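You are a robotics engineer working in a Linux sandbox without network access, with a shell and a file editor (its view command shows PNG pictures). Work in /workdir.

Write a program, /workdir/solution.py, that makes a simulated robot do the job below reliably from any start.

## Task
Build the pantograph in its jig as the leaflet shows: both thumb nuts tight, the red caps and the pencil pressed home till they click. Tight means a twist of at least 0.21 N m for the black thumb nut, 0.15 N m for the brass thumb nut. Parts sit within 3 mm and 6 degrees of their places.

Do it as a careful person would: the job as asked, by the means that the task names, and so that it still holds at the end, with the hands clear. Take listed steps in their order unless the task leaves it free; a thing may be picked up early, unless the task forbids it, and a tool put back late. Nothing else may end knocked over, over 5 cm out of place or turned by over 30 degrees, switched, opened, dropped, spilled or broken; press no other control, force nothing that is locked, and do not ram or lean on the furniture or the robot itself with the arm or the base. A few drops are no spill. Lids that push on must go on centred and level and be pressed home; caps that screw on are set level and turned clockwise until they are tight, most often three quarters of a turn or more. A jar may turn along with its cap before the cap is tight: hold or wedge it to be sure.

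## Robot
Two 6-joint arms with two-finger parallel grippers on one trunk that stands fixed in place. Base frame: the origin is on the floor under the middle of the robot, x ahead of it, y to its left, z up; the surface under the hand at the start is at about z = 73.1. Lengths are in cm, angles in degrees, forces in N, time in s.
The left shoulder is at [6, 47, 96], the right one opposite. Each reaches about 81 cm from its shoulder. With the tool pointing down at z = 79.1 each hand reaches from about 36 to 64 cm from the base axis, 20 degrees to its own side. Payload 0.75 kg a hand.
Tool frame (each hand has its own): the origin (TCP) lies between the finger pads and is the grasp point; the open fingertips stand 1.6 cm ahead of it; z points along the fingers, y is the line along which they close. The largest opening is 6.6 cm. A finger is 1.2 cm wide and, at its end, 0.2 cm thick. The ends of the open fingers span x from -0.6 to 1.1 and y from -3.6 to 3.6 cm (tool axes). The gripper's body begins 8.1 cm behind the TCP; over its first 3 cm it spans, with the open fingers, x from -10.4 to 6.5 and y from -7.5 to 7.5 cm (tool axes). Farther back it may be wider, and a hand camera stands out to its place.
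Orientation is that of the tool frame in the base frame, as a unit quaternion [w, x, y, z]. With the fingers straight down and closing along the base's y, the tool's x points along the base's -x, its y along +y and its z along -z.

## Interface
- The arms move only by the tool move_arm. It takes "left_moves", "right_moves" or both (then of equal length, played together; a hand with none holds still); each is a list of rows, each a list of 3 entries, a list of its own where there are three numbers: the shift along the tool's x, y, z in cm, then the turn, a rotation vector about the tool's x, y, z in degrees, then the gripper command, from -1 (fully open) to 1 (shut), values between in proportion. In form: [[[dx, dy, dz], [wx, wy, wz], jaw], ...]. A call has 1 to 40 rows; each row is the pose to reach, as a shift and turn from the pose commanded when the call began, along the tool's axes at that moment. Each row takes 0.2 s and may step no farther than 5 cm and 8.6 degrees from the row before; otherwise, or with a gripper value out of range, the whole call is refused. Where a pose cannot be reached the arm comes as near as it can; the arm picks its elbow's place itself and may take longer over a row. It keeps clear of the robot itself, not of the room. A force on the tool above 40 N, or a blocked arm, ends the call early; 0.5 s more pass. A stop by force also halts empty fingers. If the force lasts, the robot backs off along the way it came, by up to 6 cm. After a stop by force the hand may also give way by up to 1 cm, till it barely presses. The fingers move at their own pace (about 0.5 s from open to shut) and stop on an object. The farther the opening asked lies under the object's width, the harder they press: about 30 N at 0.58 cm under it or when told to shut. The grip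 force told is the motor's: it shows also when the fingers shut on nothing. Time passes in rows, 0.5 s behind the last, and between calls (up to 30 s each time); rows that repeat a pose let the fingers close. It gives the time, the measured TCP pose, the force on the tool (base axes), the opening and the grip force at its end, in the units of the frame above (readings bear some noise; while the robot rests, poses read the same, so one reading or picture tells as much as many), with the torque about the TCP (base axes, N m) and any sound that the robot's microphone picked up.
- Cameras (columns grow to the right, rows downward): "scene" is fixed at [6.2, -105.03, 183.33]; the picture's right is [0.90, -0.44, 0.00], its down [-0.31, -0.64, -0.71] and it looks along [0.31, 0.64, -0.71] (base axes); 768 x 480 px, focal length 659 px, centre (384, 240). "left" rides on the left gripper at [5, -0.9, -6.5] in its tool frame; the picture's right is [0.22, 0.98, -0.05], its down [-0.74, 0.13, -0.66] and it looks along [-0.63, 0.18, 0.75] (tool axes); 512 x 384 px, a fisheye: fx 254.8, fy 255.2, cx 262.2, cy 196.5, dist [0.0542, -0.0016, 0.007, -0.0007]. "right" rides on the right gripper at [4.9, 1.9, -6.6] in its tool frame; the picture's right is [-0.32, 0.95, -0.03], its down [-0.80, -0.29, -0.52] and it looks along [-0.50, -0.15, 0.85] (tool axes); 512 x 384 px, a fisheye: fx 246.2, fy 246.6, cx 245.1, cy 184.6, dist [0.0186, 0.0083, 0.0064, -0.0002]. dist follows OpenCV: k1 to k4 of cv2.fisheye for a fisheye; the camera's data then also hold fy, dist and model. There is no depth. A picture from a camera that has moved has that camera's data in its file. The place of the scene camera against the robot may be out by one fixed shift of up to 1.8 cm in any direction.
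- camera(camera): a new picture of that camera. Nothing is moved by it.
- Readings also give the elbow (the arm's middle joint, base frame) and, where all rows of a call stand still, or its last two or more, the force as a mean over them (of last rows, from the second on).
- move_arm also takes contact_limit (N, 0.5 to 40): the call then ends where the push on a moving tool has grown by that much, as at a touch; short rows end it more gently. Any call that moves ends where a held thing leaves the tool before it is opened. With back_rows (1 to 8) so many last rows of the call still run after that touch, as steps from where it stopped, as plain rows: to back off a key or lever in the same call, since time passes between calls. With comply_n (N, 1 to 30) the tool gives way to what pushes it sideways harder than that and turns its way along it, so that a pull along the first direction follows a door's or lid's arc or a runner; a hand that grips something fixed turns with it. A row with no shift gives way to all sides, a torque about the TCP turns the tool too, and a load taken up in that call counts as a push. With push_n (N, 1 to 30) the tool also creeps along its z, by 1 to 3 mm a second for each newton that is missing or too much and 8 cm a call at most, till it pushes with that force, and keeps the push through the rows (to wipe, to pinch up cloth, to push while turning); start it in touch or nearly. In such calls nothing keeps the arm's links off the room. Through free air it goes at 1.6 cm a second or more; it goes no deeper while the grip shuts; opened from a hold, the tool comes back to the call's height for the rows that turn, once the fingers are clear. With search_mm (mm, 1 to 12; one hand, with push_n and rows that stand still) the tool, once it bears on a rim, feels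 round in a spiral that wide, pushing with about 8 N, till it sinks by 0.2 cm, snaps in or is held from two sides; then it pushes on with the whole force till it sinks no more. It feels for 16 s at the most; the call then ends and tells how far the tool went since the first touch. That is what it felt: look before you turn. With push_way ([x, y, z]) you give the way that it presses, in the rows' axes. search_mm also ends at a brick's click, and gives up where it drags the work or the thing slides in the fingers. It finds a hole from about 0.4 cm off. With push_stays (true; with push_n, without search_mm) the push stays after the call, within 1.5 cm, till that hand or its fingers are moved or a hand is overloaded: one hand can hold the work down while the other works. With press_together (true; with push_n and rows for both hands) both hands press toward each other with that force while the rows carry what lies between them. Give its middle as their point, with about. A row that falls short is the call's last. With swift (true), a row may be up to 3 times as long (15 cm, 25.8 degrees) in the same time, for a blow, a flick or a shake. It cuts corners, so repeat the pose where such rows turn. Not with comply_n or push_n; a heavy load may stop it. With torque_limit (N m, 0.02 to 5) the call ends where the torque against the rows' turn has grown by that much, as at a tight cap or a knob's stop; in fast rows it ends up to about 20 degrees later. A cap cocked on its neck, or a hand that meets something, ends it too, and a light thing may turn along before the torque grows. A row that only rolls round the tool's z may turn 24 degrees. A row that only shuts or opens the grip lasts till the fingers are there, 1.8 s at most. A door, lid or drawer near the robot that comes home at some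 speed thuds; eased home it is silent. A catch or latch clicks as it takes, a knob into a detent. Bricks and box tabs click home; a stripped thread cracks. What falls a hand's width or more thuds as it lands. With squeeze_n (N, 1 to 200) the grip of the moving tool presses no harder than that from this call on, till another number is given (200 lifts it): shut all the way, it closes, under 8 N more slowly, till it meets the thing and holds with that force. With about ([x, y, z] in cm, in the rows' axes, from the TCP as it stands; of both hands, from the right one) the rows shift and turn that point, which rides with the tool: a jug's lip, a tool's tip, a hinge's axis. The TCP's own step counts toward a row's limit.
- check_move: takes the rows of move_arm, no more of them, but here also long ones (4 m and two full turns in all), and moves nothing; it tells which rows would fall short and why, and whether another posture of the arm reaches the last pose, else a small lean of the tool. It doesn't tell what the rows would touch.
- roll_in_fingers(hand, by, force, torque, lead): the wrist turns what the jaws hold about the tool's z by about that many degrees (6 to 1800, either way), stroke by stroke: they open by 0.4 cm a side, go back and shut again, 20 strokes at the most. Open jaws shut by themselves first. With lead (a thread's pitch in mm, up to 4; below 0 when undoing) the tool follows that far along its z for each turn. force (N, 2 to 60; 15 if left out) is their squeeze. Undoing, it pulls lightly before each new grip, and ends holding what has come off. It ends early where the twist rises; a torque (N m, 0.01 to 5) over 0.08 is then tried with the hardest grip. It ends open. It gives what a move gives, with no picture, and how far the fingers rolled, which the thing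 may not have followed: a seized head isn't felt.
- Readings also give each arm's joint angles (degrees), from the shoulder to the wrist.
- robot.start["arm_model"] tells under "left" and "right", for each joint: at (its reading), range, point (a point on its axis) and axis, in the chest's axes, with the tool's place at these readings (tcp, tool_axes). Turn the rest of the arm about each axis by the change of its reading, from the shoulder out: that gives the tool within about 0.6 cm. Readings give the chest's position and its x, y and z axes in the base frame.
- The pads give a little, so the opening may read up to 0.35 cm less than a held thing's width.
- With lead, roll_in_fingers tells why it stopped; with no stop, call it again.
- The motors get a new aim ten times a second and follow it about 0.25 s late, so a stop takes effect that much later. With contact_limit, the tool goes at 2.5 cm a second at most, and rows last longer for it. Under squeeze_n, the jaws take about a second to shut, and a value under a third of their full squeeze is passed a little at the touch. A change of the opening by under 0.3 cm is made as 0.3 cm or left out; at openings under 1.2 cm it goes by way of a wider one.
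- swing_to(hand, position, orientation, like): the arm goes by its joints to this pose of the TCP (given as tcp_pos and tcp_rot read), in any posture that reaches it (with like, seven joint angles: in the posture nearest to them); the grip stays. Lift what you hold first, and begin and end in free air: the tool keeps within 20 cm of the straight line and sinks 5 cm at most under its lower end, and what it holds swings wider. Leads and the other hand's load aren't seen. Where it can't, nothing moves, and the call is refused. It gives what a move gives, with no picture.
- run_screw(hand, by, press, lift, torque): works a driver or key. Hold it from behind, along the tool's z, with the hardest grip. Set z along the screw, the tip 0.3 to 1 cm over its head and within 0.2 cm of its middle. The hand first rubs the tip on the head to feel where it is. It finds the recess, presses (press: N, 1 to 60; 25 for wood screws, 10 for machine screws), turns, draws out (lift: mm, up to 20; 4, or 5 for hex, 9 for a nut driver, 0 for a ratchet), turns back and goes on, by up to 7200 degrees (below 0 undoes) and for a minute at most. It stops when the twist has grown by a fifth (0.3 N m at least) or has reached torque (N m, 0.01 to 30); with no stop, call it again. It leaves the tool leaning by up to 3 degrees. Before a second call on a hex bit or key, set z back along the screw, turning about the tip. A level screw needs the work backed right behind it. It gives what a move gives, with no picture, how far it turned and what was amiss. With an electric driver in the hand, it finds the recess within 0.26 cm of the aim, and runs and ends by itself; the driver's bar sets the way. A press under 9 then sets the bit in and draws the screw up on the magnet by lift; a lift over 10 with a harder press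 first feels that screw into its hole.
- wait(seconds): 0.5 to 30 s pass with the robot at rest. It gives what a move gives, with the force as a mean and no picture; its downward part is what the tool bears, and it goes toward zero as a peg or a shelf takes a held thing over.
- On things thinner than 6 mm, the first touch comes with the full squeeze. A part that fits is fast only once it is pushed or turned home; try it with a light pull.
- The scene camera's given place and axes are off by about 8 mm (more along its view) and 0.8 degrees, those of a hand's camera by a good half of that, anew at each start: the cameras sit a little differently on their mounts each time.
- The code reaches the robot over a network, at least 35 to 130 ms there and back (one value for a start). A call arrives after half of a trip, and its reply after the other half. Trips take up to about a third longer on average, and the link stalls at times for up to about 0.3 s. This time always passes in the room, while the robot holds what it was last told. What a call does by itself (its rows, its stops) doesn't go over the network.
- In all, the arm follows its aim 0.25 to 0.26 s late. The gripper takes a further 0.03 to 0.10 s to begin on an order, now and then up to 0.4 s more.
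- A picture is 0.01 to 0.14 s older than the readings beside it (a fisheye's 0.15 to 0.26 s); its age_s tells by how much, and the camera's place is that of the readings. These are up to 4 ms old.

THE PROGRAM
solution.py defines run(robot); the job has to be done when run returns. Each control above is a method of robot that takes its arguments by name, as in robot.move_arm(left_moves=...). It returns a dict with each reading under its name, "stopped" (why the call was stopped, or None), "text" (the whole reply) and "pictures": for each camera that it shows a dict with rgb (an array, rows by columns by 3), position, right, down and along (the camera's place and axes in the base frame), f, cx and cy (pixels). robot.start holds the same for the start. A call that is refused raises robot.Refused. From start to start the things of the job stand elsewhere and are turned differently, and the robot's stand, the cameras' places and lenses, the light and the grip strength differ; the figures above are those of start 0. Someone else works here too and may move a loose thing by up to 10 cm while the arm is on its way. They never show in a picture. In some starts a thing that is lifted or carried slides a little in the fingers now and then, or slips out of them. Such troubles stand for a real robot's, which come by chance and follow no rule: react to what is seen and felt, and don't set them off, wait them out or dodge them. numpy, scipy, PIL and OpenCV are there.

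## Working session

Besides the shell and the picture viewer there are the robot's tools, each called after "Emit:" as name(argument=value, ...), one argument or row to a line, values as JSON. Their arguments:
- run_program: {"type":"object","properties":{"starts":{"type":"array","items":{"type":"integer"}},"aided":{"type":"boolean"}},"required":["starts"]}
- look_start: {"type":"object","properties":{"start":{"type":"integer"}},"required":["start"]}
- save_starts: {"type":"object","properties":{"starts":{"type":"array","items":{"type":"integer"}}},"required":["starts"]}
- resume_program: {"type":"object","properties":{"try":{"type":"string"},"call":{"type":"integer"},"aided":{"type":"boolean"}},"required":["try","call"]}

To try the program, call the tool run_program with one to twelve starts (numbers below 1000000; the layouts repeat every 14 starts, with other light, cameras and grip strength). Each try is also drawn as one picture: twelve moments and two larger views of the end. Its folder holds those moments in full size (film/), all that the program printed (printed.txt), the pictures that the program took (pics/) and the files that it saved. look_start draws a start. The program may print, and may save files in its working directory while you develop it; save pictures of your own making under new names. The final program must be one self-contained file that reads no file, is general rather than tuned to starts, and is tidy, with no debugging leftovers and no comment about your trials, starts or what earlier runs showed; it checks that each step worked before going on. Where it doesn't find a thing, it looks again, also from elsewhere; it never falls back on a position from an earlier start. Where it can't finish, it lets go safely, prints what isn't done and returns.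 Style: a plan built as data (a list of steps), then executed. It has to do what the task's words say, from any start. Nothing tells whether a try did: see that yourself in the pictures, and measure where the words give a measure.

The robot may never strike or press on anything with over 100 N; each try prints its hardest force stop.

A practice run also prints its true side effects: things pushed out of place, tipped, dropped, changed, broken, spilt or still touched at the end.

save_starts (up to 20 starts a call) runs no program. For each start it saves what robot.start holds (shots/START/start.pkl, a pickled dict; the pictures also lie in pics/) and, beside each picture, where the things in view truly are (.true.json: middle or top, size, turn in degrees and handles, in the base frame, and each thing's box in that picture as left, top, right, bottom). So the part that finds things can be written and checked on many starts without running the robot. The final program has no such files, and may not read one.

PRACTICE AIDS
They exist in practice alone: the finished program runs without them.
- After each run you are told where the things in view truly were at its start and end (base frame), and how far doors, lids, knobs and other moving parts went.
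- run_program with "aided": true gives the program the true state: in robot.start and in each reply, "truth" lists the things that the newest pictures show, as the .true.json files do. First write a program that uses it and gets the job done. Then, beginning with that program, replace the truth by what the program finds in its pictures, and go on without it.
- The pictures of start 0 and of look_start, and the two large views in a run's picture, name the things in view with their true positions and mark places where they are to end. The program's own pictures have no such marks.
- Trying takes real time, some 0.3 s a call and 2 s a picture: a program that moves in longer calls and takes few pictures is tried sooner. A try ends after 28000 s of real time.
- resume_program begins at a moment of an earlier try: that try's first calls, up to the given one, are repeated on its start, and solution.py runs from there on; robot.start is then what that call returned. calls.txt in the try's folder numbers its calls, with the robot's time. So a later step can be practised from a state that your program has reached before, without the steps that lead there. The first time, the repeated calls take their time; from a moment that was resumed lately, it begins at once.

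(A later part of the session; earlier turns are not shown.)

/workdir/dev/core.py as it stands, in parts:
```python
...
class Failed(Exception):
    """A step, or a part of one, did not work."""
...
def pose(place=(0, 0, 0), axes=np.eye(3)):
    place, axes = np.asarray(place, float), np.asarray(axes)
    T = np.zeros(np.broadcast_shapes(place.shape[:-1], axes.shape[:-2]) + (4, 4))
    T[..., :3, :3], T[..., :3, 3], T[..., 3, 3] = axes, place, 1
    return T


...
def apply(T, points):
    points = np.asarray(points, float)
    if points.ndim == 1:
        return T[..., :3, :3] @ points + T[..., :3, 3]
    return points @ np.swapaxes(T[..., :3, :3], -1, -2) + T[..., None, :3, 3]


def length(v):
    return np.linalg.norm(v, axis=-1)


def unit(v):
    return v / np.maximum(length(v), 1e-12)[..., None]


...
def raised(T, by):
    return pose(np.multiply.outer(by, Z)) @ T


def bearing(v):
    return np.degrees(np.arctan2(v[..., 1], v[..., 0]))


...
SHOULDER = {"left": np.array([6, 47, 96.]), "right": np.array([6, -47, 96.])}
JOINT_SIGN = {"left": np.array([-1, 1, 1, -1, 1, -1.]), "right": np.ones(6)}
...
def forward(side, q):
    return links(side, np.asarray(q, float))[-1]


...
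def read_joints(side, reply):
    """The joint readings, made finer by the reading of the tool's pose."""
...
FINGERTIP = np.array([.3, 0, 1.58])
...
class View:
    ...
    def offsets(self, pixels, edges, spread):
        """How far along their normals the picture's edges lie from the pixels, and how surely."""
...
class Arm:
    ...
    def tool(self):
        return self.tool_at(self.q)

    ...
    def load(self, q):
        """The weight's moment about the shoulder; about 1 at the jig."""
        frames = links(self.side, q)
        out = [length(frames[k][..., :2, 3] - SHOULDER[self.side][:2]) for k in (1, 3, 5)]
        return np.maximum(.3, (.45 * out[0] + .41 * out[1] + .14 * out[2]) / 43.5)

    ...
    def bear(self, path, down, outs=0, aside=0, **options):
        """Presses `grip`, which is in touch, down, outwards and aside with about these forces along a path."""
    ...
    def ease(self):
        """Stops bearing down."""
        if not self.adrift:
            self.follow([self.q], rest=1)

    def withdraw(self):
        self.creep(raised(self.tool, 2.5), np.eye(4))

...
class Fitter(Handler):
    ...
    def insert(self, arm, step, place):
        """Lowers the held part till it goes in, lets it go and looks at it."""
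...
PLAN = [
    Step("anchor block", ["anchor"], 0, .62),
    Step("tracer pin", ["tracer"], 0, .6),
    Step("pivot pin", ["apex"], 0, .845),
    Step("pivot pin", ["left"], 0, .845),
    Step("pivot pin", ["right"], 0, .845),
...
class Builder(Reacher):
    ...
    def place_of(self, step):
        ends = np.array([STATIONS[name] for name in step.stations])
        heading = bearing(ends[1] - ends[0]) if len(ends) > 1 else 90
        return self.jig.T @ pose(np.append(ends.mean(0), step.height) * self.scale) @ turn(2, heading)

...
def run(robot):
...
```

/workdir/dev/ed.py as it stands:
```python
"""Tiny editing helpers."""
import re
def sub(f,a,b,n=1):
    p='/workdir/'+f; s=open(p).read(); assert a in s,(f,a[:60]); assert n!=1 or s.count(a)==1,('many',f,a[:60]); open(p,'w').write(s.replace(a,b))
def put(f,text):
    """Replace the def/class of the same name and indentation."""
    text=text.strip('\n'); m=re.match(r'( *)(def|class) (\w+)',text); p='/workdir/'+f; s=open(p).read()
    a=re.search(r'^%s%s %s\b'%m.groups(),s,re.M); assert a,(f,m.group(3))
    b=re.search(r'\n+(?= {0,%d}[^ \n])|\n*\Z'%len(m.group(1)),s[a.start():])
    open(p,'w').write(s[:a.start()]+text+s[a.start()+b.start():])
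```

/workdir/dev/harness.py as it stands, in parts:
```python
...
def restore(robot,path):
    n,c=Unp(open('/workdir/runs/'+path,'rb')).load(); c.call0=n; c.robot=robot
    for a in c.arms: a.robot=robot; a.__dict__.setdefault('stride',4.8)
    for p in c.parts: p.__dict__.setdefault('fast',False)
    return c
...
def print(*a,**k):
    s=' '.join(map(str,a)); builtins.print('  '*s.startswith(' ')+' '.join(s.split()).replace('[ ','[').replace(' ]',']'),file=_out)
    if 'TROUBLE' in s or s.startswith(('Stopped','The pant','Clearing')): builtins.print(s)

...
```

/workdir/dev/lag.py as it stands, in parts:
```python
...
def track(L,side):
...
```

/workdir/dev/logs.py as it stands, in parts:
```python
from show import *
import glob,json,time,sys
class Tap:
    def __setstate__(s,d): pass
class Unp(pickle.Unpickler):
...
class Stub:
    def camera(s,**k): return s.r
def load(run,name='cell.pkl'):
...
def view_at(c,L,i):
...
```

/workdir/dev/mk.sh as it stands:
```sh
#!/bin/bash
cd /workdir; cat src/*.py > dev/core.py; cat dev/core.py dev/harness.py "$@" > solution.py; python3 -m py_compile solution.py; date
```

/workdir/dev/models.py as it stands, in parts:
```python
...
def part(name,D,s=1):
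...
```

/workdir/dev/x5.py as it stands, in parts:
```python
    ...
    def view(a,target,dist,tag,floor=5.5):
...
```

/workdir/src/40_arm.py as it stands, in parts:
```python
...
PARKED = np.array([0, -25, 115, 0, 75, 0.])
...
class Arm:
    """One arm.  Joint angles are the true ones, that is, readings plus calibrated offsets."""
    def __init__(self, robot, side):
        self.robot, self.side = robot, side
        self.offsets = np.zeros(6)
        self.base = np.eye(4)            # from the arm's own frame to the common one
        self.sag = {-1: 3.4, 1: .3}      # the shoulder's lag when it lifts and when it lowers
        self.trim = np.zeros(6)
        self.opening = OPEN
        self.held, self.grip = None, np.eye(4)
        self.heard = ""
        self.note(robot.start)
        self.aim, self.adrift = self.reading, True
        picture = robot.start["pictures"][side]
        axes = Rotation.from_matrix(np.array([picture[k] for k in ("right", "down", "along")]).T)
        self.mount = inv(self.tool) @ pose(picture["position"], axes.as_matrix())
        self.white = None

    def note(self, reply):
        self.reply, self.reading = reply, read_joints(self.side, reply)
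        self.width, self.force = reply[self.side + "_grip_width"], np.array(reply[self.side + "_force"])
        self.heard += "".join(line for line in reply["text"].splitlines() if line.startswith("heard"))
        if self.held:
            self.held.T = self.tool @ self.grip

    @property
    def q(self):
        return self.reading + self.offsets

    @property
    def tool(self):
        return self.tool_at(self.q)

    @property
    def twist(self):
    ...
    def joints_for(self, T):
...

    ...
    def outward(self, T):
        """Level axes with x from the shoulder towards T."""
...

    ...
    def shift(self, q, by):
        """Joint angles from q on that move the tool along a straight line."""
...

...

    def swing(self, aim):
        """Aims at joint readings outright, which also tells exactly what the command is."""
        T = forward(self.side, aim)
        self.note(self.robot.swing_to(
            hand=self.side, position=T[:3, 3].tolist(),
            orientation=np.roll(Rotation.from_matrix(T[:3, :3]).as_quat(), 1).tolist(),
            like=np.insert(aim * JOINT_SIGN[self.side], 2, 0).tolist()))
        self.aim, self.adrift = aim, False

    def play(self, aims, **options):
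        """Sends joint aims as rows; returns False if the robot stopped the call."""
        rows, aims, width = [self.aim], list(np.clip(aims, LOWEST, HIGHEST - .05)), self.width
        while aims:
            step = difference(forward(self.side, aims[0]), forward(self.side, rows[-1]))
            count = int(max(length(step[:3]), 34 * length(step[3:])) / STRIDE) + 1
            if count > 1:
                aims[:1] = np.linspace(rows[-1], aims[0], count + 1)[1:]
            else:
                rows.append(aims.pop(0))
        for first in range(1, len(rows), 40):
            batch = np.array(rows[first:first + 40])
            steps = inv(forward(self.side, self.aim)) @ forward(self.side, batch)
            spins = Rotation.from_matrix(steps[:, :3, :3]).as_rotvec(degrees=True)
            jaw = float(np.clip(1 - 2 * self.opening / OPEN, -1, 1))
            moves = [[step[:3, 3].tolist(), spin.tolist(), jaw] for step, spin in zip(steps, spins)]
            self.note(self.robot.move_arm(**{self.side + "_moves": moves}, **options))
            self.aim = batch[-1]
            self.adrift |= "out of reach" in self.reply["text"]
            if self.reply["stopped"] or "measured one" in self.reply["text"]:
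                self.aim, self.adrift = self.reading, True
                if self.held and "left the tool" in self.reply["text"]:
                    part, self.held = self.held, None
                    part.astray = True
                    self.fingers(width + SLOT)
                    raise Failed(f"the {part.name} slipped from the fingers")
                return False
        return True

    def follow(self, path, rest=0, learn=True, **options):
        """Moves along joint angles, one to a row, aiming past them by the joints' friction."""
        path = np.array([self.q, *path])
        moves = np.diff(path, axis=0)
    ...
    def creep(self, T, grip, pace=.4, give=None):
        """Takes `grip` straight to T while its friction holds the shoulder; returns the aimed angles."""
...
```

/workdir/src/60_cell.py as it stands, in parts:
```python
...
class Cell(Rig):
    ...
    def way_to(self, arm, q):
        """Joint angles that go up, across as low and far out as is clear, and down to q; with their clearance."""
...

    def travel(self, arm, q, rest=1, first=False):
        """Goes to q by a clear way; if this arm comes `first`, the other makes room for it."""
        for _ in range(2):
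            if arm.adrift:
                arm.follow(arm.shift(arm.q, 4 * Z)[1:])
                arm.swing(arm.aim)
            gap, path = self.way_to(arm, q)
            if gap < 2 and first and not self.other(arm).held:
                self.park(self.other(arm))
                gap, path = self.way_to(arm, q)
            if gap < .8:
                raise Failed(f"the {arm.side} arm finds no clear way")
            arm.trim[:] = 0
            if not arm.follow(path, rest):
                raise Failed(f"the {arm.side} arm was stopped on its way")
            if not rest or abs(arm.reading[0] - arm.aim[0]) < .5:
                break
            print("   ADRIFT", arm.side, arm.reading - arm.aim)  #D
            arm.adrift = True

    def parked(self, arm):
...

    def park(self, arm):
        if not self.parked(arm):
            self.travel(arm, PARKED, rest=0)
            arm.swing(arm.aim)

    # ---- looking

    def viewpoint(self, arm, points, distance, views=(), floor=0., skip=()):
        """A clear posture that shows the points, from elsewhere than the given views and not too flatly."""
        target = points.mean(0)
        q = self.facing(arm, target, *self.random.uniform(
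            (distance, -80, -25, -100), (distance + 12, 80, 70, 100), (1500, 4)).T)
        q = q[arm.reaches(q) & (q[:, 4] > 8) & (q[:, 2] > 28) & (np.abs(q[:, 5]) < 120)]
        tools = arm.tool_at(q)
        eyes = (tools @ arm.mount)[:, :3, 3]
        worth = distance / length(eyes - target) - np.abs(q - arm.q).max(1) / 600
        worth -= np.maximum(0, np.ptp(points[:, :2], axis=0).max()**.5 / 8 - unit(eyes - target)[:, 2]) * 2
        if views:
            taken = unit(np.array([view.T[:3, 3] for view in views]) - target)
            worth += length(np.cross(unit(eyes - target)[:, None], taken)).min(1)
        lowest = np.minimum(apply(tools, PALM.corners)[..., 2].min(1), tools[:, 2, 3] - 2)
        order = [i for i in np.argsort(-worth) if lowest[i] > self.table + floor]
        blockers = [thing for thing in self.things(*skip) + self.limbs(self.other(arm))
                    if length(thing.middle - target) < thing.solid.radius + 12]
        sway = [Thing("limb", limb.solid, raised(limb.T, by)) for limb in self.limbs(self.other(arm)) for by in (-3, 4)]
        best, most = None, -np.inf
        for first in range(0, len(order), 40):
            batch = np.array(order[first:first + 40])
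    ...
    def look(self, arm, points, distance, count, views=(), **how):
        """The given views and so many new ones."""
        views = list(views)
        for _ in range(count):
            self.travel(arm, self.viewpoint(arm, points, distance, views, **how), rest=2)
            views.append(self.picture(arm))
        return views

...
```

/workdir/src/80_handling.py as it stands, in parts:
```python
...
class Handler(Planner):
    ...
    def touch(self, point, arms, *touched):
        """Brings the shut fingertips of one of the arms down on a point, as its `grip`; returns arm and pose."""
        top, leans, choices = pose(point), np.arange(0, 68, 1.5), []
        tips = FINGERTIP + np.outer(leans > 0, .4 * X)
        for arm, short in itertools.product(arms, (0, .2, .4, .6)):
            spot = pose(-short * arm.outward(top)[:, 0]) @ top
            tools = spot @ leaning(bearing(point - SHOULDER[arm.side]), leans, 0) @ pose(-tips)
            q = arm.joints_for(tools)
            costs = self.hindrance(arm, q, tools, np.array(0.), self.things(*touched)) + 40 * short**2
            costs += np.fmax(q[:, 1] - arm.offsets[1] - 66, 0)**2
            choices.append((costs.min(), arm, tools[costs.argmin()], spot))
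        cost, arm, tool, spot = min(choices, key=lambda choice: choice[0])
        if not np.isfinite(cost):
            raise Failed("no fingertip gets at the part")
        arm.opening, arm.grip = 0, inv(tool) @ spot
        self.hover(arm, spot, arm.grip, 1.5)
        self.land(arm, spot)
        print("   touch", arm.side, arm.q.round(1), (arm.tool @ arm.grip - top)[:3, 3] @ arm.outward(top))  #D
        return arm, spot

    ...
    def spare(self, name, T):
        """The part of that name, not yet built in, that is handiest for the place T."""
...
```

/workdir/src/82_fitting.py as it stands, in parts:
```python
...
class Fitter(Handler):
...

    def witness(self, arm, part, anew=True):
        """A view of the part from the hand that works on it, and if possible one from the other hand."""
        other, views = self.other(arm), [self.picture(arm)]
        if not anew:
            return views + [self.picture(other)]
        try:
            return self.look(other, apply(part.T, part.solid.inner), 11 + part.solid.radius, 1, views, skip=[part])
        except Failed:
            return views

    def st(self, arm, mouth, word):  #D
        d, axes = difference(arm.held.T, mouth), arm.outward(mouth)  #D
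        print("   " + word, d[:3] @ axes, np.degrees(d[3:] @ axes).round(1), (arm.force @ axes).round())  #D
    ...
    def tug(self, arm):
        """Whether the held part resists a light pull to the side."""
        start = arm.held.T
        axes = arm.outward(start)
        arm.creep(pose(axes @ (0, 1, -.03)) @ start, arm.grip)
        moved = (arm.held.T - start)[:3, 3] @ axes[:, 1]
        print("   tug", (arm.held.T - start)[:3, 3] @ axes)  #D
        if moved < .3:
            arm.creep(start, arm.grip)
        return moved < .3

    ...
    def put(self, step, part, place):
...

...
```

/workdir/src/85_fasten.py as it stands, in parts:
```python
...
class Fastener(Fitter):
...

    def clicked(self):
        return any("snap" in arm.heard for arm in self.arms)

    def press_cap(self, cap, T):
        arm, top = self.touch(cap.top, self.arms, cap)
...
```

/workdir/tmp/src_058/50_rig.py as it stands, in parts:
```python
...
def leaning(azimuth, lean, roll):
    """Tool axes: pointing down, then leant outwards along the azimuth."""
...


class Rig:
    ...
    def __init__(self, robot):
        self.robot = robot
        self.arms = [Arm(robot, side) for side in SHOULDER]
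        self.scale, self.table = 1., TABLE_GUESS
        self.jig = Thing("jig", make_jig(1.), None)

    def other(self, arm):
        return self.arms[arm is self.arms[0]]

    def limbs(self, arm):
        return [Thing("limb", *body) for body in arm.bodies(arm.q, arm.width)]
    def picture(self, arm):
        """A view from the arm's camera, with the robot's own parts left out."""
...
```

View /workdir/tmp/m.png

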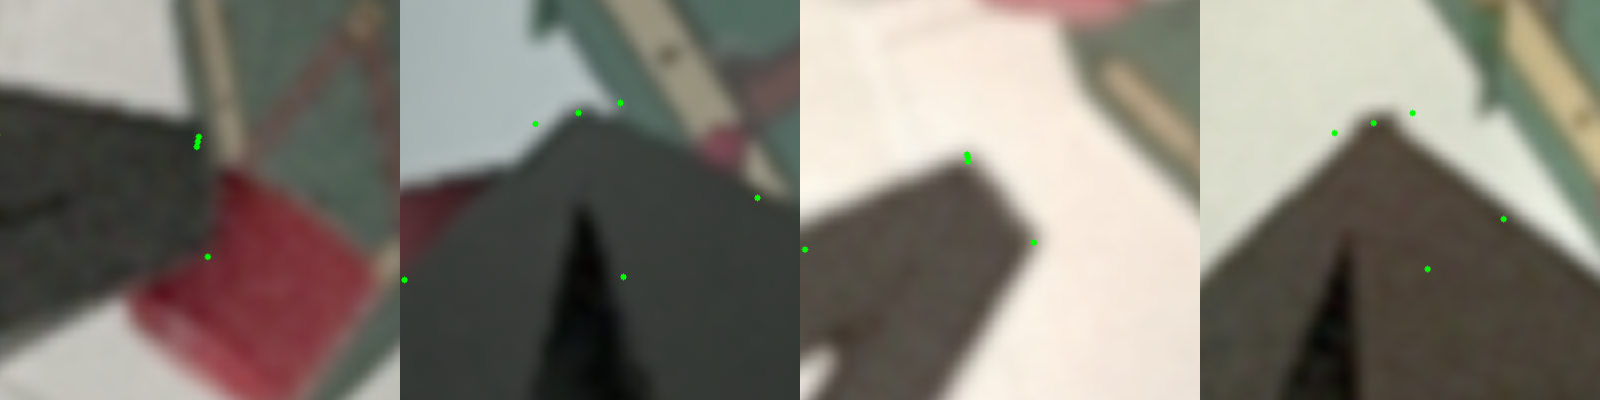

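```bash
cd /workdir && awk '/red cap \[.apex/{p=1} /red cap \[.left/{p=0} p' runs/063_start76/trace.txt | grep -E "touch|  F|snap|TROUBLE" | cut -c1-80; awk '/pencil \[.pencil/{p=1} p' runs/063_start73/trace.txt | cut -c1-110; grep -h -B1 ADRIFT runs/063*/trace.txt | cut -c1-120; python3 dev/sn.py 063_start72 "brass thumb nut"
```

```text
  touch right [35. 66.8 51.1 -2.2 0.1 1.9] [0.02 0. 0.2]
  F5 0.0 0.0 [0. -0.05 0.17] [11. 1. 5.]
  F10 -0.1 0.1 [-0.07 0.37 0.11] [10. 3. 13.]
  TROUBLE ['apex'] the red cap does not sit as it should
  touch right [35. 67.7 46.3 -0.5 8.4 0.] [0.11 -0.01 0.17]
  F5 0.0 0.0 [0.11 -0.07 0.19] [3. -0. 7.]
  F10 -1.7 0.2 [-0.07 0.47 0.07] [8. 2. 13.]
  TROUBLE ['apex'] the red cap does not sit as it should
  touch right [35. 67.8 45.2 -0. 9.8 -0.3] [0.24 0.03 0.49]
  F5 0.0 0.0 [0.14 0.09 0.21] [10. -0. 6.]
  F10 -2.1 -0.2 [0.04 -0.1 0.16] [-8. -0. 15.]
  [406] move_arm: None ['heard: snap']
  F14 -2.6 0.0 [-0.09 0.04 0.06] [4. -0. 16.]
660 pencil ['pencil']
  picked right w 0.59/0.70 m 0.76 lean 30 [0.46 0.09 5.96] [0.41 0.14 5.94]
  grip [-0.23 0.03 0.14 -0.32 -1.79 0.03] m 0.62 [39.4 31.1 86.8 1.8 39.9 -1.2] 0
  settled [-0.13 0.3 0.28] [0.6 3.7 -0.] [-2. 0. -0.]
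  pecked [-0.04 0.37 -0.04] [0.8 2.9 -0.1] [9. -1. 3.]
  pecked [0.14 0.39 -0.27] [0.9 1.9 -0.1] [9. 1. 5.]
  lower [0.19 0.31 1.06] [0.9 0.5 -0.3] [8. -1. 3.]
  lower [0.07 0.23 0.41] [0.5 -0.9 -0.] [9. -1. 2.]
  lower [0.24 0.2 0.17] [0.6 -2.4 -0.1] [8. 0. 4.]
  ADRIFT right [0.56 0.97 0.55 -0.13 0.6 0.39]
  seated False 0.13 195 [0. 0. 0.1 0. 0. 0.]
  TROUBLE ['pencil'] the pencil does not sit as it should
  seated False 0.09 247 [0. 0. 0.1 0. 0. 0.]
  picked right w 0.59/0.70 m 0.50 lean 59 [-0.85 -0.02 6.25] [-0.74 -0.04 6.25]
  grip [0.21 -0.08 0.34 0.39 2.84 0.64] m 0.73 [57.9 62.8 45.2 -55.9 98.3 -68.1] 0
  settled [-0.1 0.07 0.36] [-0.8 3.3 -0.2] [-8. -3. -2.]
  pecked [-0.09 0.03 -0.14] [-0.8 2.9 -0.] [13. 5. -2.]
  pecked [0.03 0.09 -0.41] [-0.5 2.4 0.1] [14. 5. -2.]
  lower [-0.08 -0.02 0.43] [-0.4 1.8 0.2] [15. 4. -2.]
  lower [0.01 0.04 0.03] [-0.1 1. 0.1] [13. 4. -2.]
  seated True 0.56 164 [-0.1 0.13 0.01 -0.03 0.1 -0.02]
  picked right w 0.59/0.70 m 0.71 lean 0 [-0.01 0.04 5.74] [0. 0. 5.82]
  touch left [-34.2 54.9 54.8 0.1 60.1 -0.2] [0.08 -0.02 0.04]
  [745] move_arm: None ['heard: snap']
  F5 0.0 0.0 [-0.2 -0.02 -0.17] [4. 0. 6.]
  seated True 0.72 72 [-0.05 0.01 0.14 0.12 -0.06 0.26]
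755 end
The pantograph is built.
cpu 70 calls 759
  lower [0.24 0.2 0.17] [0.6 -2.4 -0.1] [8. 0. 4.]
  ADRIFT right [0.56 0.97 0.55 -0.13 0.6 0.39]
--
953 pencil ['pencil']
  ADRIFT right [-0.51 0.64 0.06 0.77 0.15 -0.7]
99 n565 grasp  0.81 | 100 n576 in_hand  0.64 | 101 n576 in_hand  0.64 | 102 n594 inspect NO  0.14 | 103 n596 inspect NO  0.13 | 104 n602 inspect NO  0.19
```

```bash
cd /workdir/dev && cat lag.py | head -24; cat > ../tmp/t63.py <<'E'
import sys; sys.path.insert(0,'/workdir/dev')
from lag import *
L=pickle.load(open(glob.glob('/workdir/runs/'+sys.argv[1]+'/log.pkl')[0],'rb')); side=sys.argv[2]
for i,n,q,dq,qa,tau in track(L,side):
    if int(sys.argv[3])<=i<=int(sys.argv[4]): print(i,n,' '.join('%.1f'%x for x in q),'|',' '.join('%.2f'%x for x in q-qa))
E
python3 ../tmp/t63.py 063_start73 right 640 692
```

```text
from logs import *
def track(L,side):
    aim=None; out=[]; q0=read_joints(side,L[0][2])
    for i,(n,k,r) in enumerate(L):
        if n=='swing_to' and k['hand']==side: aim=pose(k['position'],Rotation.from_quat(np.roll(k['orientation'],-1)).as_matrix()); q0=read_joints(side,r)
        elif n=='move_arm' and side+'_moves' in k:
            m=k[side+'_moves'][-1]; aim=aim@pose(m[0],Rotation.from_rotvec(m[1],degrees=True).as_matrix())
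            q=read_joints(side,r); qa=inverse(side,aim)
            tau=np.degrees(jacobian(side,q)).T@np.r_[np.array(r[side+'_force'])/100,r[side+'_ft_torque']]
            out.append((i,len(k[side+'_moves']),q,q-q0,qa,tau)); q0=q
    return out
if __name__=='__main__':
    L=pickle.load(open(glob.glob('../runs/'+sys.argv[1]+'/log.pkl')[0],'rb'))
    for i,n,q,dq,qa,tau in track(L,'right'):
        if int(sys.argv[2])<=i<=int(sys.argv[3]): print(i,n,'dq',' '.join('%5.2f'%x for x in dq[[0,1,2,4]]),'| lag',' '.join('%5.2f'%x for x in (q-qa)[[0,1,2,4,3]]),'| tau',' '.join('%5.2f'%x for x in tau[[0,1,2,4]]))
661 28 18.3 46.5 65.6 -0.5 44.3 -0.5 | 0.22 1.24 -0.56 0.86 0.96 -0.23
663 4 18.1 46.4 69.3 0.2 37.0 -1.4 | 0.47 2.38 -0.91 0.96 1.33 -0.28
664 3 18.0 46.4 71.0 0.7 34.3 -1.9 | 0.35 2.36 -0.38 1.37 0.70 -0.95
665 2 17.9 46.4 71.1 0.7 34.3 -2.0 | 0.32 2.40 -0.44 1.52 0.89 -1.19
666 2 17.8 46.4 71.1 0.7 34.1 -1.8 | 0.33 2.39 -0.46 1.66 0.83 -1.14
667 1 17.8 46.4 71.2 0.7 34.1 -1.8 | 0.33 2.39 -0.45 1.77 0.86 -1.21
668 2 17.7 46.4 71.2 -0.1 33.8 -0.9 | 0.29 2.39 -0.39 0.98 0.61 -0.37
669 12 17.7 46.5 59.8 -0.3 50.1 -0.4 | 0.13 2.53 0.18 0.68 0.44 -0.42
670 19 39.1 30.9 86.8 1.1 40.4 -1.9 | 0.08 0.77 -0.46 1.13 0.64 -0.65
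674 5 39.1 30.9 89.7 1.0 36.6 -1.8 | 0.06 2.05 -0.63 1.85 0.89 -1.31
675 2 39.1 30.9 89.8 1.0 36.5 -1.8 | 0.08 2.06 -0.67 1.96 0.97 -1.42
676 2 39.1 30.9 90.0 1.0 36.4 -1.8 | 0.10 2.05 -0.57 2.07 1.03 -1.60
677 2 39.1 30.9 90.1 0.5 36.1 -1.1 | 0.16 2.06 -0.44 1.73 0.82 -1.07
678 1 39.1 30.9 90.1 0.2 36.1 -1.0 | 0.19 2.06 0.32 1.57 0.61 -1.09
679 1 39.1 30.9 90.1 0.2 36.1 -1.0 | 0.20 2.06 0.32 1.75 0.60 -1.24
680 6 39.1 30.9 91.1 0.5 34.3 -1.1 | 0.14 2.03 -0.66 2.25 1.04 -1.53
681 7 39.1 30.8 92.1 0.7 32.3 -1.2 | 0.12 1.96 -0.84 2.42 0.98 -1.67
682 5 39.3 30.7 93.7 0.4 29.4 -0.7 | -0.07 1.98 -0.86 2.33 1.11 -1.55
683 5 39.6 30.7 95.9 -0.2 25.8 -0.4 | -0.03 1.96 -0.38 2.00 0.57 -1.61
684 4 39.6 30.6 97.3 -0.1 23.1 -0.2 | -0.10 1.91 -0.82 2.28 0.97 -1.83
685 2 39.6 30.6 97.3 0.0 23.1 -0.6 | -0.10 1.92 -0.76 2.41 0.93 -2.20
686 7 39.7 30.6 88.9 -0.1 39.3 0.1 | 0.07 2.10 0.54 1.18 0.24 -0.59
689 22 11.2 50.7 82.6 71.3 78.8 -45.0 | 0.56 0.97 0.55 -0.13 0.60 0.39
690 3 11.4 45.3 83.6 70.7 80.2 -41.0 | 0.13 3.53 -0.41 0.25 -0.04 0.01
692 6 10.8 50.1 82.5 70.9 78.5 -45.3 | 0.14 0.43 0.49 -0.50 0.32 0.07
```

```bash
cd /workdir/dev && python3 - <<'E'
import sys; sys.path.insert(0,'/workdir/dev')
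from lag import *
def show(run,a,b,side):
    L=pickle.load(open('/workdir/runs/'+run+'/log.pkl','rb')); last=None
    for i in range(a,b):
        n,k,r=L[i]
        if n=='camera': continue
        q=read_joints(side,r); mine=k.get('hand')==side or side+'_moves' in k
        if last is not None and not mine and (np.abs(q-last).max()>.05 or r['stopped'] or n=='swing_to'): print(run[-2:],i,n,str(r['stopped'])[:50],(q-last).round(2))
        if mine and n=='swing_to': print(i,'own swing')
        last=q
show('063_start73',540,662,'right'); show('062_start59',440,508,'right')
E
python3 ../tmp/t63.py 062_start59 right 486 510
```

```text
73 555 move_arm None [ 0.01 -0.04 -0.21 -0.04  0.43  0.02]
73 556 swing_to None [0. 0. 0. 0. 0. 0.]
563 own swing
73 578 move_arm None [ 0.01 -0.    0.03 -0.   -0.06 -0.  ]
585 own swing
73 611 move_arm stopped in row 34 (left hand): the torque grew by  [ 0.08 -0.    0.   -0.13 -0.    0.1 ]
73 621 swing_to None [0. 0. 0. 0. 0. 0.]
73 634 move_arm stopped in row 40 (left hand): the torque grew by  [0. 0. 0. 0. 0. 0.]
73 644 swing_to None [0. 0. 0. 0. 0. 0.]
73 650 move_arm stopped in row 18 (left hand): the torque grew by  [0. 0. 0. 0. 0. 0.]
73 658 swing_to None [0. 0. 0. 0. 0. 0.]
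487 18 17.1 43.1 81.0 -1.7 43.8 0.3 | 0.21 0.28 -0.18 -0.09 0.52 0.06
489 5 16.9 43.1 87.5 -1.2 31.1 -1.0 | 0.21 1.70 -0.09 -0.39 0.47 0.61
490 1 16.9 43.1 88.9 -1.0 28.4 -1.3 | 0.19 1.70 -0.29 -0.23 0.79 0.31
491 1 16.9 43.1 89.0 -0.9 28.2 -1.4 | 0.18 1.71 -0.26 -0.17 0.80 0.22
492 1 16.9 43.1 88.9 -1.0 27.8 -1.5 | 0.18 1.73 0.10 -0.33 0.53 0.19
493 2 16.9 43.1 89.0 -0.8 27.8 -1.8 | 0.19 1.73 0.11 -0.11 0.53 -0.10
494 4 16.9 43.2 84.1 -0.6 37.0 -2.0 | 0.02 1.81 0.82 -0.00 -0.26 -0.07
495 21 52.0 61.3 41.9 -1.2 58.1 -0.3 | -0.09 0.70 -0.43 -0.09 0.34 -0.05
499 1 52.0 61.3 41.8 -0.9 59.1 -0.4 | 0.16 2.18 -0.24 -0.15 0.56 0.18
500 1 51.9 61.3 41.8 -0.7 58.5 -0.5 | 0.08 2.12 -0.34 0.01 0.66 0.13
501 9 52.0 61.2 43.5 -1.0 56.1 -0.4 | -0.08 2.05 -0.56 -0.05 0.78 0.10
502 7 51.9 60.8 44.9 -1.0 54.5 -0.4 | 0.01 1.71 -0.21 -0.22 0.58 0.26
503 2 52.0 60.9 44.9 -1.0 54.6 -0.3 | 0.02 1.75 -0.27 -0.26 0.69 0.27
504 7 52.0 60.9 39.9 -1.0 61.3 -0.4 | -0.01 2.23 1.08 -0.03 -0.56 0.13
507 33 0.6 -25.2 115.0 -1.0 75.8 0.2 | 0.96 1.26 -0.20 -0.41 0.70 0.89
```

```bash
cd /workdir; for r in runs/06[0-3]_* runs/039*; do awk -v r=${r: -2} '/^[0-9]+ (brass|black)/{p=1; printf "\n%s %s:", r, substr($2,1,3)} /stroke|^[0-9]+ pencil/{p=0} p&&/pecked/{n++; if(n%2==0) printf " %s %s %s", $2,$3,$4} p&&/tug/{printf " tug %s", $3} p&&/seated/{printf " %s z%s", $2,$7} p&&/  grip/{printf " q2=%s", $12}' $r/trace.txt 2>/dev/null; done | cut -c1-170 | grep -v "bla"; K=5 python3 dev/sn.py 063_start72 101
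```

```text
t2 bra: q2=44.3 [0.05 -0.02 -0.12] True z-0.09
19 bra: q2=44.7 [0.07 0.01 0.13] tug 0.35 [0.05 -0.02 -0.06] True z0.11
t2 bra: q2=46.9 [0.09 -0.03 -0.27] True z-0.08
33 bra: q2=46.4 [0.17 -0.02 -0.1] True z0.1
t5 bra: q2=45.1 [0.08 -0.01 -0.1] True z0.09
56 bra: q2=61.7 [0.04 -0. -0.12] True z0.05
57 bra: q2=51.5 [0.03 -0.01 -0.09] True z0.11
59 bra: q2=42. [-0.01 -0.06 -0.14] True z0.04
63 bra: q2=65.2 [0.06 0.02 -0.21] True z-0.02
64 bra: q2=52.2 [0.04 -0.04 0.07] tug 0.79 [0.07 0.03 0.07] tug 0.28 True z-0.1
65 bra: q2=52.5 [0.01 -0.06 -0.14] True z0.06
66 bra: q2=70.2 [-0.03 -0.02 -0.28] True z-0.09
67 bra: q2=51.8 [0.03 -0.06 -0.17] True z0.02
68 bra: q2=53.9 [0.03 -0. -0.23] True z-0.03
69 bra: q2=54.8 [0.09 0. 0.02] tug 0.35 [-0.1 -0.01 -0.16] True z-0.03
70 bra: q2=62.1 [0.03 -0. -0.17] True z0.06
72 bra: q2=46.1 [0.16 -0.03 0.04] tug 0.34 [0.11 0.02 0.03] tug 0.29 False z0.1 False z0.1
73 bra: q2=53.5 [0.02 0.02 -0.13] True z0.03
74 bra: q2=56.1 [-0.03 -0.01 0.07] tug 0.4 [0.03 -0.08 -0.2] True z-0.01
75 bra: q2=46.1 [0.09 0.01 -0.08] True z0.1
76 bra: q2=54.7 [0. -0.02 -0.08] True z0.06
77 bra: q2=65.2 [0.06 -0.02 -0.21] True z-0.02
78 bra: q2=53.4 [-0.01 -0.03 -0.23] True z-0.05
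79 bra: q2=52.1 [0.11 -0.01 -0.14] True z0.09
42 bra: q2=62.4 [0.05 -0.02 -0.18] True z0.06
43 bra: q2=48.6 [-0.03 0.01 0.1] tug 0.07 True z0.11
45 bra: q2=57.6 [0.21 -0.07 0.11] tug 0.13 True z0.04
46 bra: q2=55.9 [0.05 -0. -0.18] True z-0.01 True z-0.02
48 bra: q2=54.3 [0.07 -0.02 0.05] tug 0.38 [0.03 -0.05 -0.14] True z0.07
49 bra: q2=64.5 [0.02 -0.02 -0.25] True z-0.03
50 bra: q2=53.7 [-0.02 -0.02 -0.25] True z-0.09
52 bra: q2=70.1 [0.11 0.02 -0.09] True z-0.1
53 bra: q2=51.1 [0.12 -0.02 -0.11] True z-0.01
54 bra: q2=60.5 [0.02 -0.05 -0.21] True z-0.04
55 bra: q2=55.6 [0.09 -0. 0.08] tug 0.31 [0.02 0. -0.23] True z-0.04
```

View /workdir/tmp/m.png

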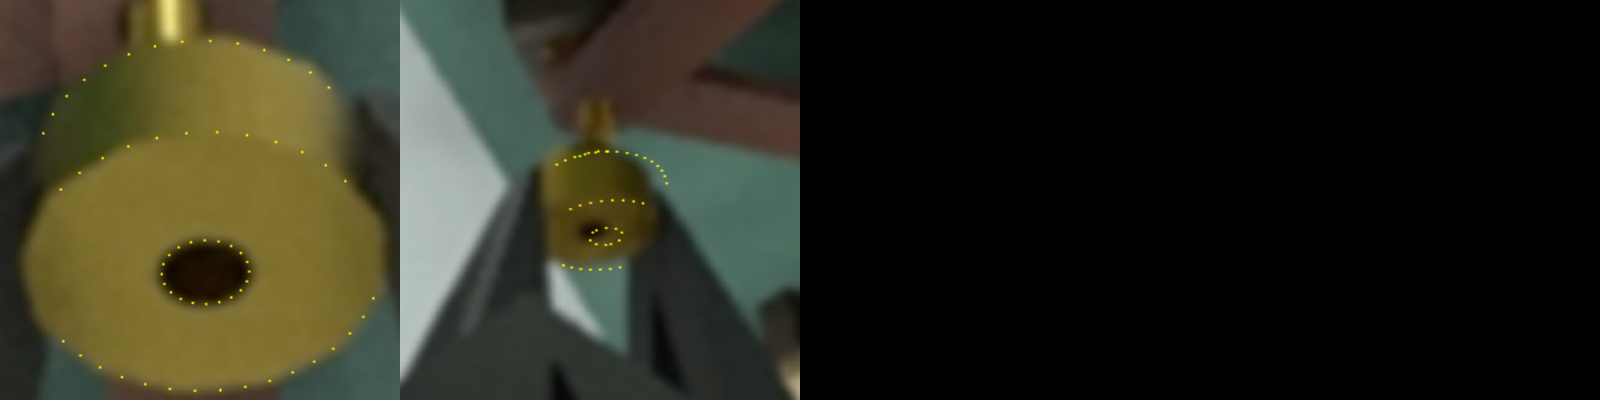

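```bash
cd /workdir/dev && python3 - <<'E'
import sys; sys.path.insert(0,'/workdir/dev')
from lag import *
allv=[]
for d in sorted(glob.glob('/workdir/runs/063*')):
    L=pickle.load(open(d+'/log.pkl','rb'))
    for side in ('left','right'):
        last=None;k0=0
        for i,(n,k,r) in enumerate(L):
            if n=='camera' or not isinstance(r,dict): continue
            T=forward(side,read_joints(side,r)); mine=k.get('hand')==side or side+'_moves' in k
            k0=0 if mine else k0+1
            if last is not None and not mine and T[2,3]<90:
                m=length((T-last)[:3,3]); allv.append((m,k0))
                if d.endswith('72') and 570<i<580: print(i,side,(T-last)[:3,3].round(2))
            last=T
a=np.array(allv)
for k in (1,2,3): v=a[a[:,1]==k,0] if k<3 else a[a[:,1]>=3,0]; print(k,len(v),np.percentile(v,[50,75,90,97,99.5,100]).round(2))
E
```

```text
577 left [-0.01  0.   -0.01]
578 left [0. 0. 0.]
579 left [-0.01  0.   -0.  ]
571 right [-0.   -0.01  0.03]
572 right [0. 0. 0.]
575 right [-0.14 -0.12 -0.42]
1 436 [0.01 0.02 0.05 0.13 0.3  0.45]
2 287 [0.   0.   0.01 0.01 0.02 0.02]
3 2148 [0.   0.   0.01 0.01 0.03 0.1 ]
```

```bash
cd /workdir; cat > tmp/e.py <<'E'
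import sys,re,glob; sys.path.insert(0,'/workdir/dev')
from ed import *
for f in glob.glob('/workdir/src/*.py'):
    s=open(f).read(); s=re.sub(r'self\.other\((\w+)\)',r'\1.other',s); open(f,'w').write(s)
sub('src/50_rig.py','''    def other(self, arm):
        return self.arms[arm is self.arms[0]]

''','')
sub('src/50_rig.py','''        self.arms = [Arm(robot, side) for side in SHOULDER]
''','''        self.arms = left, right = [Arm(robot, side) for side in SHOULDER]
        left.other, right.other = right, left
''')
sub('src/40_arm.py','''        self.robot, self.side = robot, side
''','''        self.robot, self.side, self.other = robot, side, None
''')
sub('src/40_arm.py','''    @property
    def q(self):''','''    def order(self, control, **arguments):
        """Calls a control of the robot.  The idle arm may shift meanwhile, and a stop resets both arms' aims."""
        reply = control(**arguments)
        stopped = bool(reply["stopped"]) or "measured one" in reply["text"]
        for arm in self, self.other:
            arm.note(reply)
            if stopped:
                arm.aim, arm.adrift = arm.reading, True
        return not stopped

    @property
    def q(self):''')
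put('src/40_arm.py','''
    def swing(self, aim):
        """Aims at joint readings outright, which also tells exactly what the command is."""
        T = forward(self.side, aim)
        if self.order(self.robot.swing_to, hand=self.side, position=T[:3, 3].tolist(),
                      orientation=np.roll(Rotation.from_matrix(T[:3, :3]).as_quat(), 1).tolist(),
                      like=np.insert(aim * JOINT_SIGN[self.side], 2, 0).tolist()):
            self.aim, self.adrift = aim, False
''')
sub('src/40_arm.py','''            self.note(self.robot.move_arm(**{self.side + "_moves": moves}, **options))
            self.aim = batch[-1]
            self.adrift |= "out of reach" in self.reply["text"]
            if self.reply["stopped"] or "measured one" in self.reply["text"]:
                self.aim, self.adrift = self.reading, True
                if self.held''','''            if not self.order(self.robot.move_arm, **{self.side + "_moves": moves}, **options):
                if self.held''')
sub('src/40_arm.py','''                return False
        return True

    def follow''','''                return False
            self.aim = batch[-1]
            self.adrift |= "out of reach" in self.reply["text"]
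        return True

    def follow''')
put('src/60_cell.py','''
    def travel(self, arm, q, rest=1, first=False):
        """Goes to q by a clear way; if this arm comes `first`, the other makes room for it."""
        if self.parked(arm):
            arm.swing(arm.aim)
        if arm.adrift:
            arm.follow(arm.shift(arm.q, 4 * Z)[1:])
            arm.swing(arm.aim)
        gap, path = self.way_to(arm, q)
        if gap < 2 and first and not arm.other.held:
            self.park(arm.other)
            gap, path = self.way_to(arm, q)
        if gap < .8:
            raise Failed(f"the {arm.side} arm finds no clear way")
        arm.trim[:] = 0
        if not arm.follow(path, rest):
            raise Failed(f"the {arm.side} arm was stopped on its way")
''')
put('src/60_cell.py','''
    def park(self, arm):
        if not self.parked(arm):
            self.travel(arm, PARKED, rest=0)
''')
put('src/82_fitting.py','''
    def witness(self, arm, part, anew=True):
        """A view of the part from the hand that works on it, and if possible one from the other hand."""
        if anew:
            try:
                q = self.viewpoint(arm.other, apply(part.T, part.solid.inner), 11 + part.solid.radius,
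                                   [arm.tool @ arm.mount], skip=[part])
                self.travel(arm.other, q, rest=2)
            except Failed:
                return [self.picture(arm)]
        return [self.picture(arm), self.picture(arm.other)]
''')
sub('src/60_cell.py','''    def viewpoint(self, arm, points, distance, views=(), floor=0., skip=()):
        """A clear posture that shows the points, from elsewhere than the given views and not too flatly."""''',
'''    def viewpoint(self, arm, points, distance, taken, floor=0., skip=()):
        """A clear posture that shows the points, not too flatly, from elsewhere than the camera poses taken."""''')
sub('src/60_cell.py','''        if views:
            taken = unit(np.array([view.T[:3, 3] for view in views]) - target)
            worth += length(np.cross(unit(eyes - target)[:, None], taken)).min(1)''',
'''        if taken:
            worth += length(np.cross(unit(eyes - target)[:, None], unit(np.array(taken)[:, :3, 3] - target))).min(1)''')
sub('src/60_cell.py','self.viewpoint(arm, points, distance, views, **how)','self.viewpoint(arm, points, distance, [view.T for view in views], **how)')
sub('src/82_fitting.py','''        if moved < .3:
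            arm.creep(start, arm.grip)
        return moved < .3''','''        if moved < .22:
            arm.creep(start, arm.grip)
        return moved < .22''')
put('src/85_fasten.py','''
    def clicked(self):
        return "snap" in self.arms[0].heard
''')
sub('dev/harness.py',"    for a in c.arms: a.robot=robot;","    c.arms[0].other,c.arms[1].other=c.arms[::-1]\n    for a in c.arms: a.robot=robot;")
E
python3 tmp/e.py; grep -n "viewpoint\|heard" src/*.py | cut -c1-120; python3 - <<'E'
import sys,os; os.system('cd /workdir; dev/mk.sh dev/x9.py'); sys.path.insert(0,'/workdir/dev')
from logs import *
for run in ('063_start71','063_start76','062_start66','063_start78','062_start68'):
    cell=sorted(glob.glob('/workdir/runs/'+run+'/cell_*'))[9].split('/')[-1]; n,c,L=load(run,cell)
    p=raised(c.place_of(PLAN[9]),1.64*c.scale)[:3,3]; a=min(c.arms,key=lambda a:length(p-SHOULDER[a.side])); out=[]
    for short in (0,.1,.2,.3,.4,.5):
        leans=np.arange(40,68,.5); top=pose(p); spot=pose(-short*a.outward(top)[:,0])@top
        q=a.joints_for(spot@leaning(bearing(p-SHOULDER[a.side]),leans,0)@pose(-FINGERTIP-.6*X))
        out.append('%.1f/%.1f'%(np.nanmin(q[:,1])-a.offsets[1],np.nanmin(q[q[:,4]>9,1])-a.offsets[1]))
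    print(run,out)
E
```

```text
src/40_arm.py:48:        self.heard = ""
src/40_arm.py:59:        self.heard += "".join(line for line in reply["text"].splitlines() if line.startswith("heard"))
src/60_cell.py:125:    def viewpoint(self, arm, points, distance, taken, floor=0., skip=()):
src/60_cell.py:160:            self.travel(arm, self.viewpoint(arm, points, distance, [view.T for view in views], **how)
src/82_fitting.py:15:                q = self.viewpoint(arm.other, apply(part.T, part.solid.inner), 11 + part.solid.radi
src/85_fasten.py:24:        return "snap" in self.arms[0].heard
src/90_plan.py:65:            arm.heard = ""
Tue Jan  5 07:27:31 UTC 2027
063_start71 ['67.6/68.5', '67.4/68.1', '67.1/68.0', '66.9/67.7', '66.6/67.4', '66.4/67.2']
063_start76 ['66.9/67.8', '66.7/67.5', '66.4/67.2', '66.2/67.0', '66.0/66.7', '65.7/66.4']
062_start66 ['67.6/68.4', '67.3/68.1', '67.1/67.8', '66.8/67.6', '66.5/67.3', '66.3/67.0']
063_start78 ['64.2/64.8', '63.9/64.7', '63.7/64.4', '63.5/64.2', '63.3/63.9', '63.0/63.8']Traceback (most recent call last):
  File "<stdin>", line 4, in <module>
  File "/workdir/dev/logs.py", line 11, in load
    n,c=Unp(open(d+'/'+name,'rb')).load(); return n,c,pickle.load(open(d+'/log.pkl','rb'))
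                                                                  ~~~~^^^^^^^^^^^^^^^^^^^
FileNotFoundError: [Errno 2] No such file or directory: '/workdir/runs/062_start68/log.pkl'
```

```bash
cd /workdir && cat > tmp/e.py <<'E'
import sys,re,glob; sys.path.insert(0,'/workdir/dev')
from ed import *
sub('src/80_handling.py','np.outer(leans > 0, .4 * X)','np.outer(leans > 0, .6 * X)')
sub('src/80_handling.py','itertools.product(arms, (0, .2, .4, .6))','itertools.product(arms, (0, .15, .3))')
sub('src/80_handling.py','40 * short**2','100 * short**2')
sub('src/80_handling.py','np.fmax(q[:, 1] - arm.offsets[1] - 66, 0)**2','np.fmax(q[:, 1] - arm.offsets[1] - 66, 0)**2 / 5')
E
python3 tmp/e.py; cat > dev/x29.py <<'E'
def trial(c,arm,T,ladder,rock,gain,out):
    q,aside=arm.q,0; ds=[(arm.tool@arm.grip-T)[:3,3]@arm.outward(T)]; s=''
    for force in ladder:
        going=arm.bear([q]*6,force,out+rock*force*np.array([0,-1,-1,1,1,0]),aside)
        drift=(arm.tool@arm.grip-T)[:3,3]@arm.outward(T); ds.append(drift)
        if c.clicked():
            s='snap %d'%force
            for a in c.arms: a.heard=''
        if not going or arm.force[2]>33 or length(drift/(.9,.4,.9))>1: break
        out,aside=np.clip(out-gain*drift[0],-8,8),np.clip(aside-2.5*drift[1],-1,1)
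    f=arm.force[2]; arm.ease(); ds=np.array(ds)
    return 'q %.1f %d x %s y %s z %.2f F%d %s'%(q[1],q[4],' '.join('%d'%(100*v) for v in ds[:,0]),' '.join('%d'%(100*v) for v in ds[:,1]),ds[-1,2],f,s)
def main(robot):
    c=restore(robot,'063_start71/cell_0335.pkl'); st=PLAN[9]; T=c.place_of(st); cap=c.spare('red cap',T)
    for a in c.arms: a.heard=''
    c.put(st,cap,T)
    for ladder,n in (((5,10,12),2),((5,10,14,18,22,26,29),2)):
        for v in VARIANTS:
            for k in range(n):
                arm,top=c.touch(cap.top,c.arms,cap)
                builtins.print(v,trial(c,arm,top,ladder,*v)); arm.withdraw()
VARIANTS=[(0,0,2),(.2,15,0),(.2,8,2),(0,15,2)]
E
dev/mk.sh dev/x29.py
```

```text
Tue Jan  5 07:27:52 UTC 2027
```

Emit:
resume_program(
  try="063_start71",
  call=335,
)

```text
start 71: the program ran to its end; ended at 1009 s after 178 calls; force stops 0; side effects: none; picture: runs/067_start71/film.png
truly, at the start (base frame, cm): anchor block middle [46.1, -28.7, 74.2], turned 151.0 degrees; tracer pin middle [48.4, -41.8, 74.5], turned 29.0 degrees; pivot pin middle [34.2, -36.0, 74.6], turned 84.0 degrees; pivot pin middle [35.1, -41.1, 74.6], turned 103.0 degrees; pivot pin middle [37.5, -46.1, 74.6], turned -9.0 degrees; anchor bar middle [64.6, 43.0, 73.7], turned 163.0 degrees; pencil bar middle [63.4, 38.4, 74.5], turned 163.0 degrees; short bar middle [55.2, 36.4, 73.7], turned -10.0 degrees; short bar middle [53.9, 31.3, 73.7], turned 159.0 degrees; black thumb nut middle [50.0, -35.9, 73.5], turned -115.0 degrees; brass thumb nut middle [45.3, -38.4, 73.5], turned -116.0 degrees; pivot cap middle [35.2, -32.9, 73.4], turned 64.0 degrees; pivot cap middle [40.7, -40.7, 73.4], turned 116.0 degrees; pivot cap middle [44.3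, -45.0, 73.4], turned -172.0 degrees; green pencil middle [54.3, -38.2, 77.6], turned -149.0 degrees; parts board middle [43.3, -37.4, 74.7], turned -59.0 degrees
truly, at the end (base frame, cm): anchor block middle [46.4, 16.6, 74.5], turned -92.0 degrees; tracer pin middle [45.8, -1.9, 74.8], turned 88.0 degrees; pivot pin middle [67.8, -2.6, 74.9], turned 178.0 degrees; pivot pin middle [57.1, 7.0, 74.9], turned 51.0 degrees; pivot pin middle [56.4, -11.5, 74.9], turned 28.0 degrees; anchor bar middle [57.1, 7.1, 74.8], turned -42.0 degrees; pencil bar middle [56.4, -11.4, 76.2], turned -142.0 degrees; short bar middle [51.5, 2.5, 75.4], turned -141.0 degrees; short bar middle [51.0, -6.7, 74.8], turned 138.0 degrees; black thumb nut middle [50.0, -35.9, 73.5], turned -115.0 degrees; brass thumb nut middle [45.3, -38.4, 73.5], turned -116.0 degrees; pivot cap middle [67.7, -9.4, 72.8], turned -77.0 degrees; pivot cap middle [40.7, -40.7, 73.4], turned 116.0 degrees; pivot cap middle [44.3, -45.0, 73.4], turned -172.0 degrees; green pencil middle [54.3, -38.2, 77.6], turned -149.0 degrees; leaflet middle [81.8, -2.0, 85.2], turned -89.0 degrees
(0, 0, 2) q 69.1 13 x 4 -3 -18 -22 y -2 -1 0 -1 z -0.18 F13 
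(0, 0, 2) q 68.8 10 x 13 12 3 y -6 -13 74 z -0.20 F11 
(0.2, 15, 0) q 68.6 9 x -3 -11 -13 -11 y -2 -24 -6 -10 z -0.51 F10 
(0.2, 15, 0) q 69.0 12 x -6 -14 -22 -24 y -2 -16 -10 -12 z -0.55 F11 
(0.2, 8, 2) q 68.8 10 x -2 -6 -20 -21 y -9 -25 -15 -11 z -0.65 F11 
(0.2, 8, 2) q 69.0 12 x -9 -18 -59 y -6 -26 -7 z -1.37 F9 
(0, 15, 2) q 69.5 14 x -15 -47 y 3 4 z -1.23 F4 
(0, 15, 2) q 68.4 8 x -12 -57 y -1 -4 z -1.35 F1 
(0, 0, 2) q 68.6 10 x 10 -34 y 11 15 z -0.87 F1 
(0, 0, 2) q 68.7 9 x -14 -36 y -2 -1 z -0.93 F1 
(0.2, 15, 0) q 68.5 7 x -15 -51 y -1 10 z -1.35 F2 
(0.2, 15, 0) q 68.3 7 x 1 -54 y -3 5 z -1.20 F2 
(0.2, 8, 2) q 69.0 12 x -19 -64 y -1 -2 z -1.43 F1 
(0.2, 8, 2) q 68.5 8 x -14 -67 y 15 15 z -1.51 F3 
(0, 15, 2) q 68.4 8 x -10 -37 y 17 18 z -0.90 F1 
(0, 15, 2) q 68.9 12 x -3 -34 y 4 10 z -0.80 F0
```

```bash
cd /workdir/dev && grep -v "^(" ../runs/067_start71/trace.txt | head -9 | cut -c1-110; python3 ../tmp/t63.py 067_start71 right 18 52
```

```text
  picked right w 1.60/1.68 m 0.79 lean 54 [-0.01 -0.18 1.06] [-0.01 -0.17 1.06]
  grip [0.03 0.03 -0.17 -0.39 -0.47 -0.52] m 0.74 [35.4 69.2 34.9 -0.7 23.8 0.3] 0
  settled [-0.12 0.05 0.14] [-0.3 1.5 0.3] [14. 2. -3.]
  pecked [-0.03 -0.06 -0.02] [-0.1 0.5 -0.1] [18. 0. -1.]
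  pecked [0.14 -0.02 -0.03] [0. -1.2 -0.2] [18. 2. -0.]
  settled [-0.27 0.06 0.09] [-0. 1.6 -0.1] [-9. -2. -0.]
  pecked [-0. 0.04 0.03] [-0.2 -0.2 0.] [14. 2. -2.]
  pecked [0.08 0.03 -0.07] [0. -1.7 0.3] [17. 2. -1.]
  settled [-0.15 0.09 0.4] [0. 0.9 0.4] [-10. 0. 0.]Traceback (most recent call last):
  File "/workdir/dev/../tmp/t63.py", line 4, in <module>
    for i,n,q,dq,qa,tau in track(L,side):
                           ~~~~~^^^^^^^^
  File "/workdir/dev/lag.py", line 7, in track
    m=k[side+'_moves'][-1]; aim=aim@pose(m[0],Rotation.from_rotvec(m[1],degrees=True).as_matrix())
                                ~~~^~~~~~~~~~~~~~~~~~~~~~~~~~~~~~~~~~~~~~~~~~~~~~~~~~~~~~~~~~~~~~~
ValueError: matmul: Input operand 0 does not have enough dimensions (has 0, gufunc core with signature (n?,k),(k,m?)->(n?,m?) requires 1)
```

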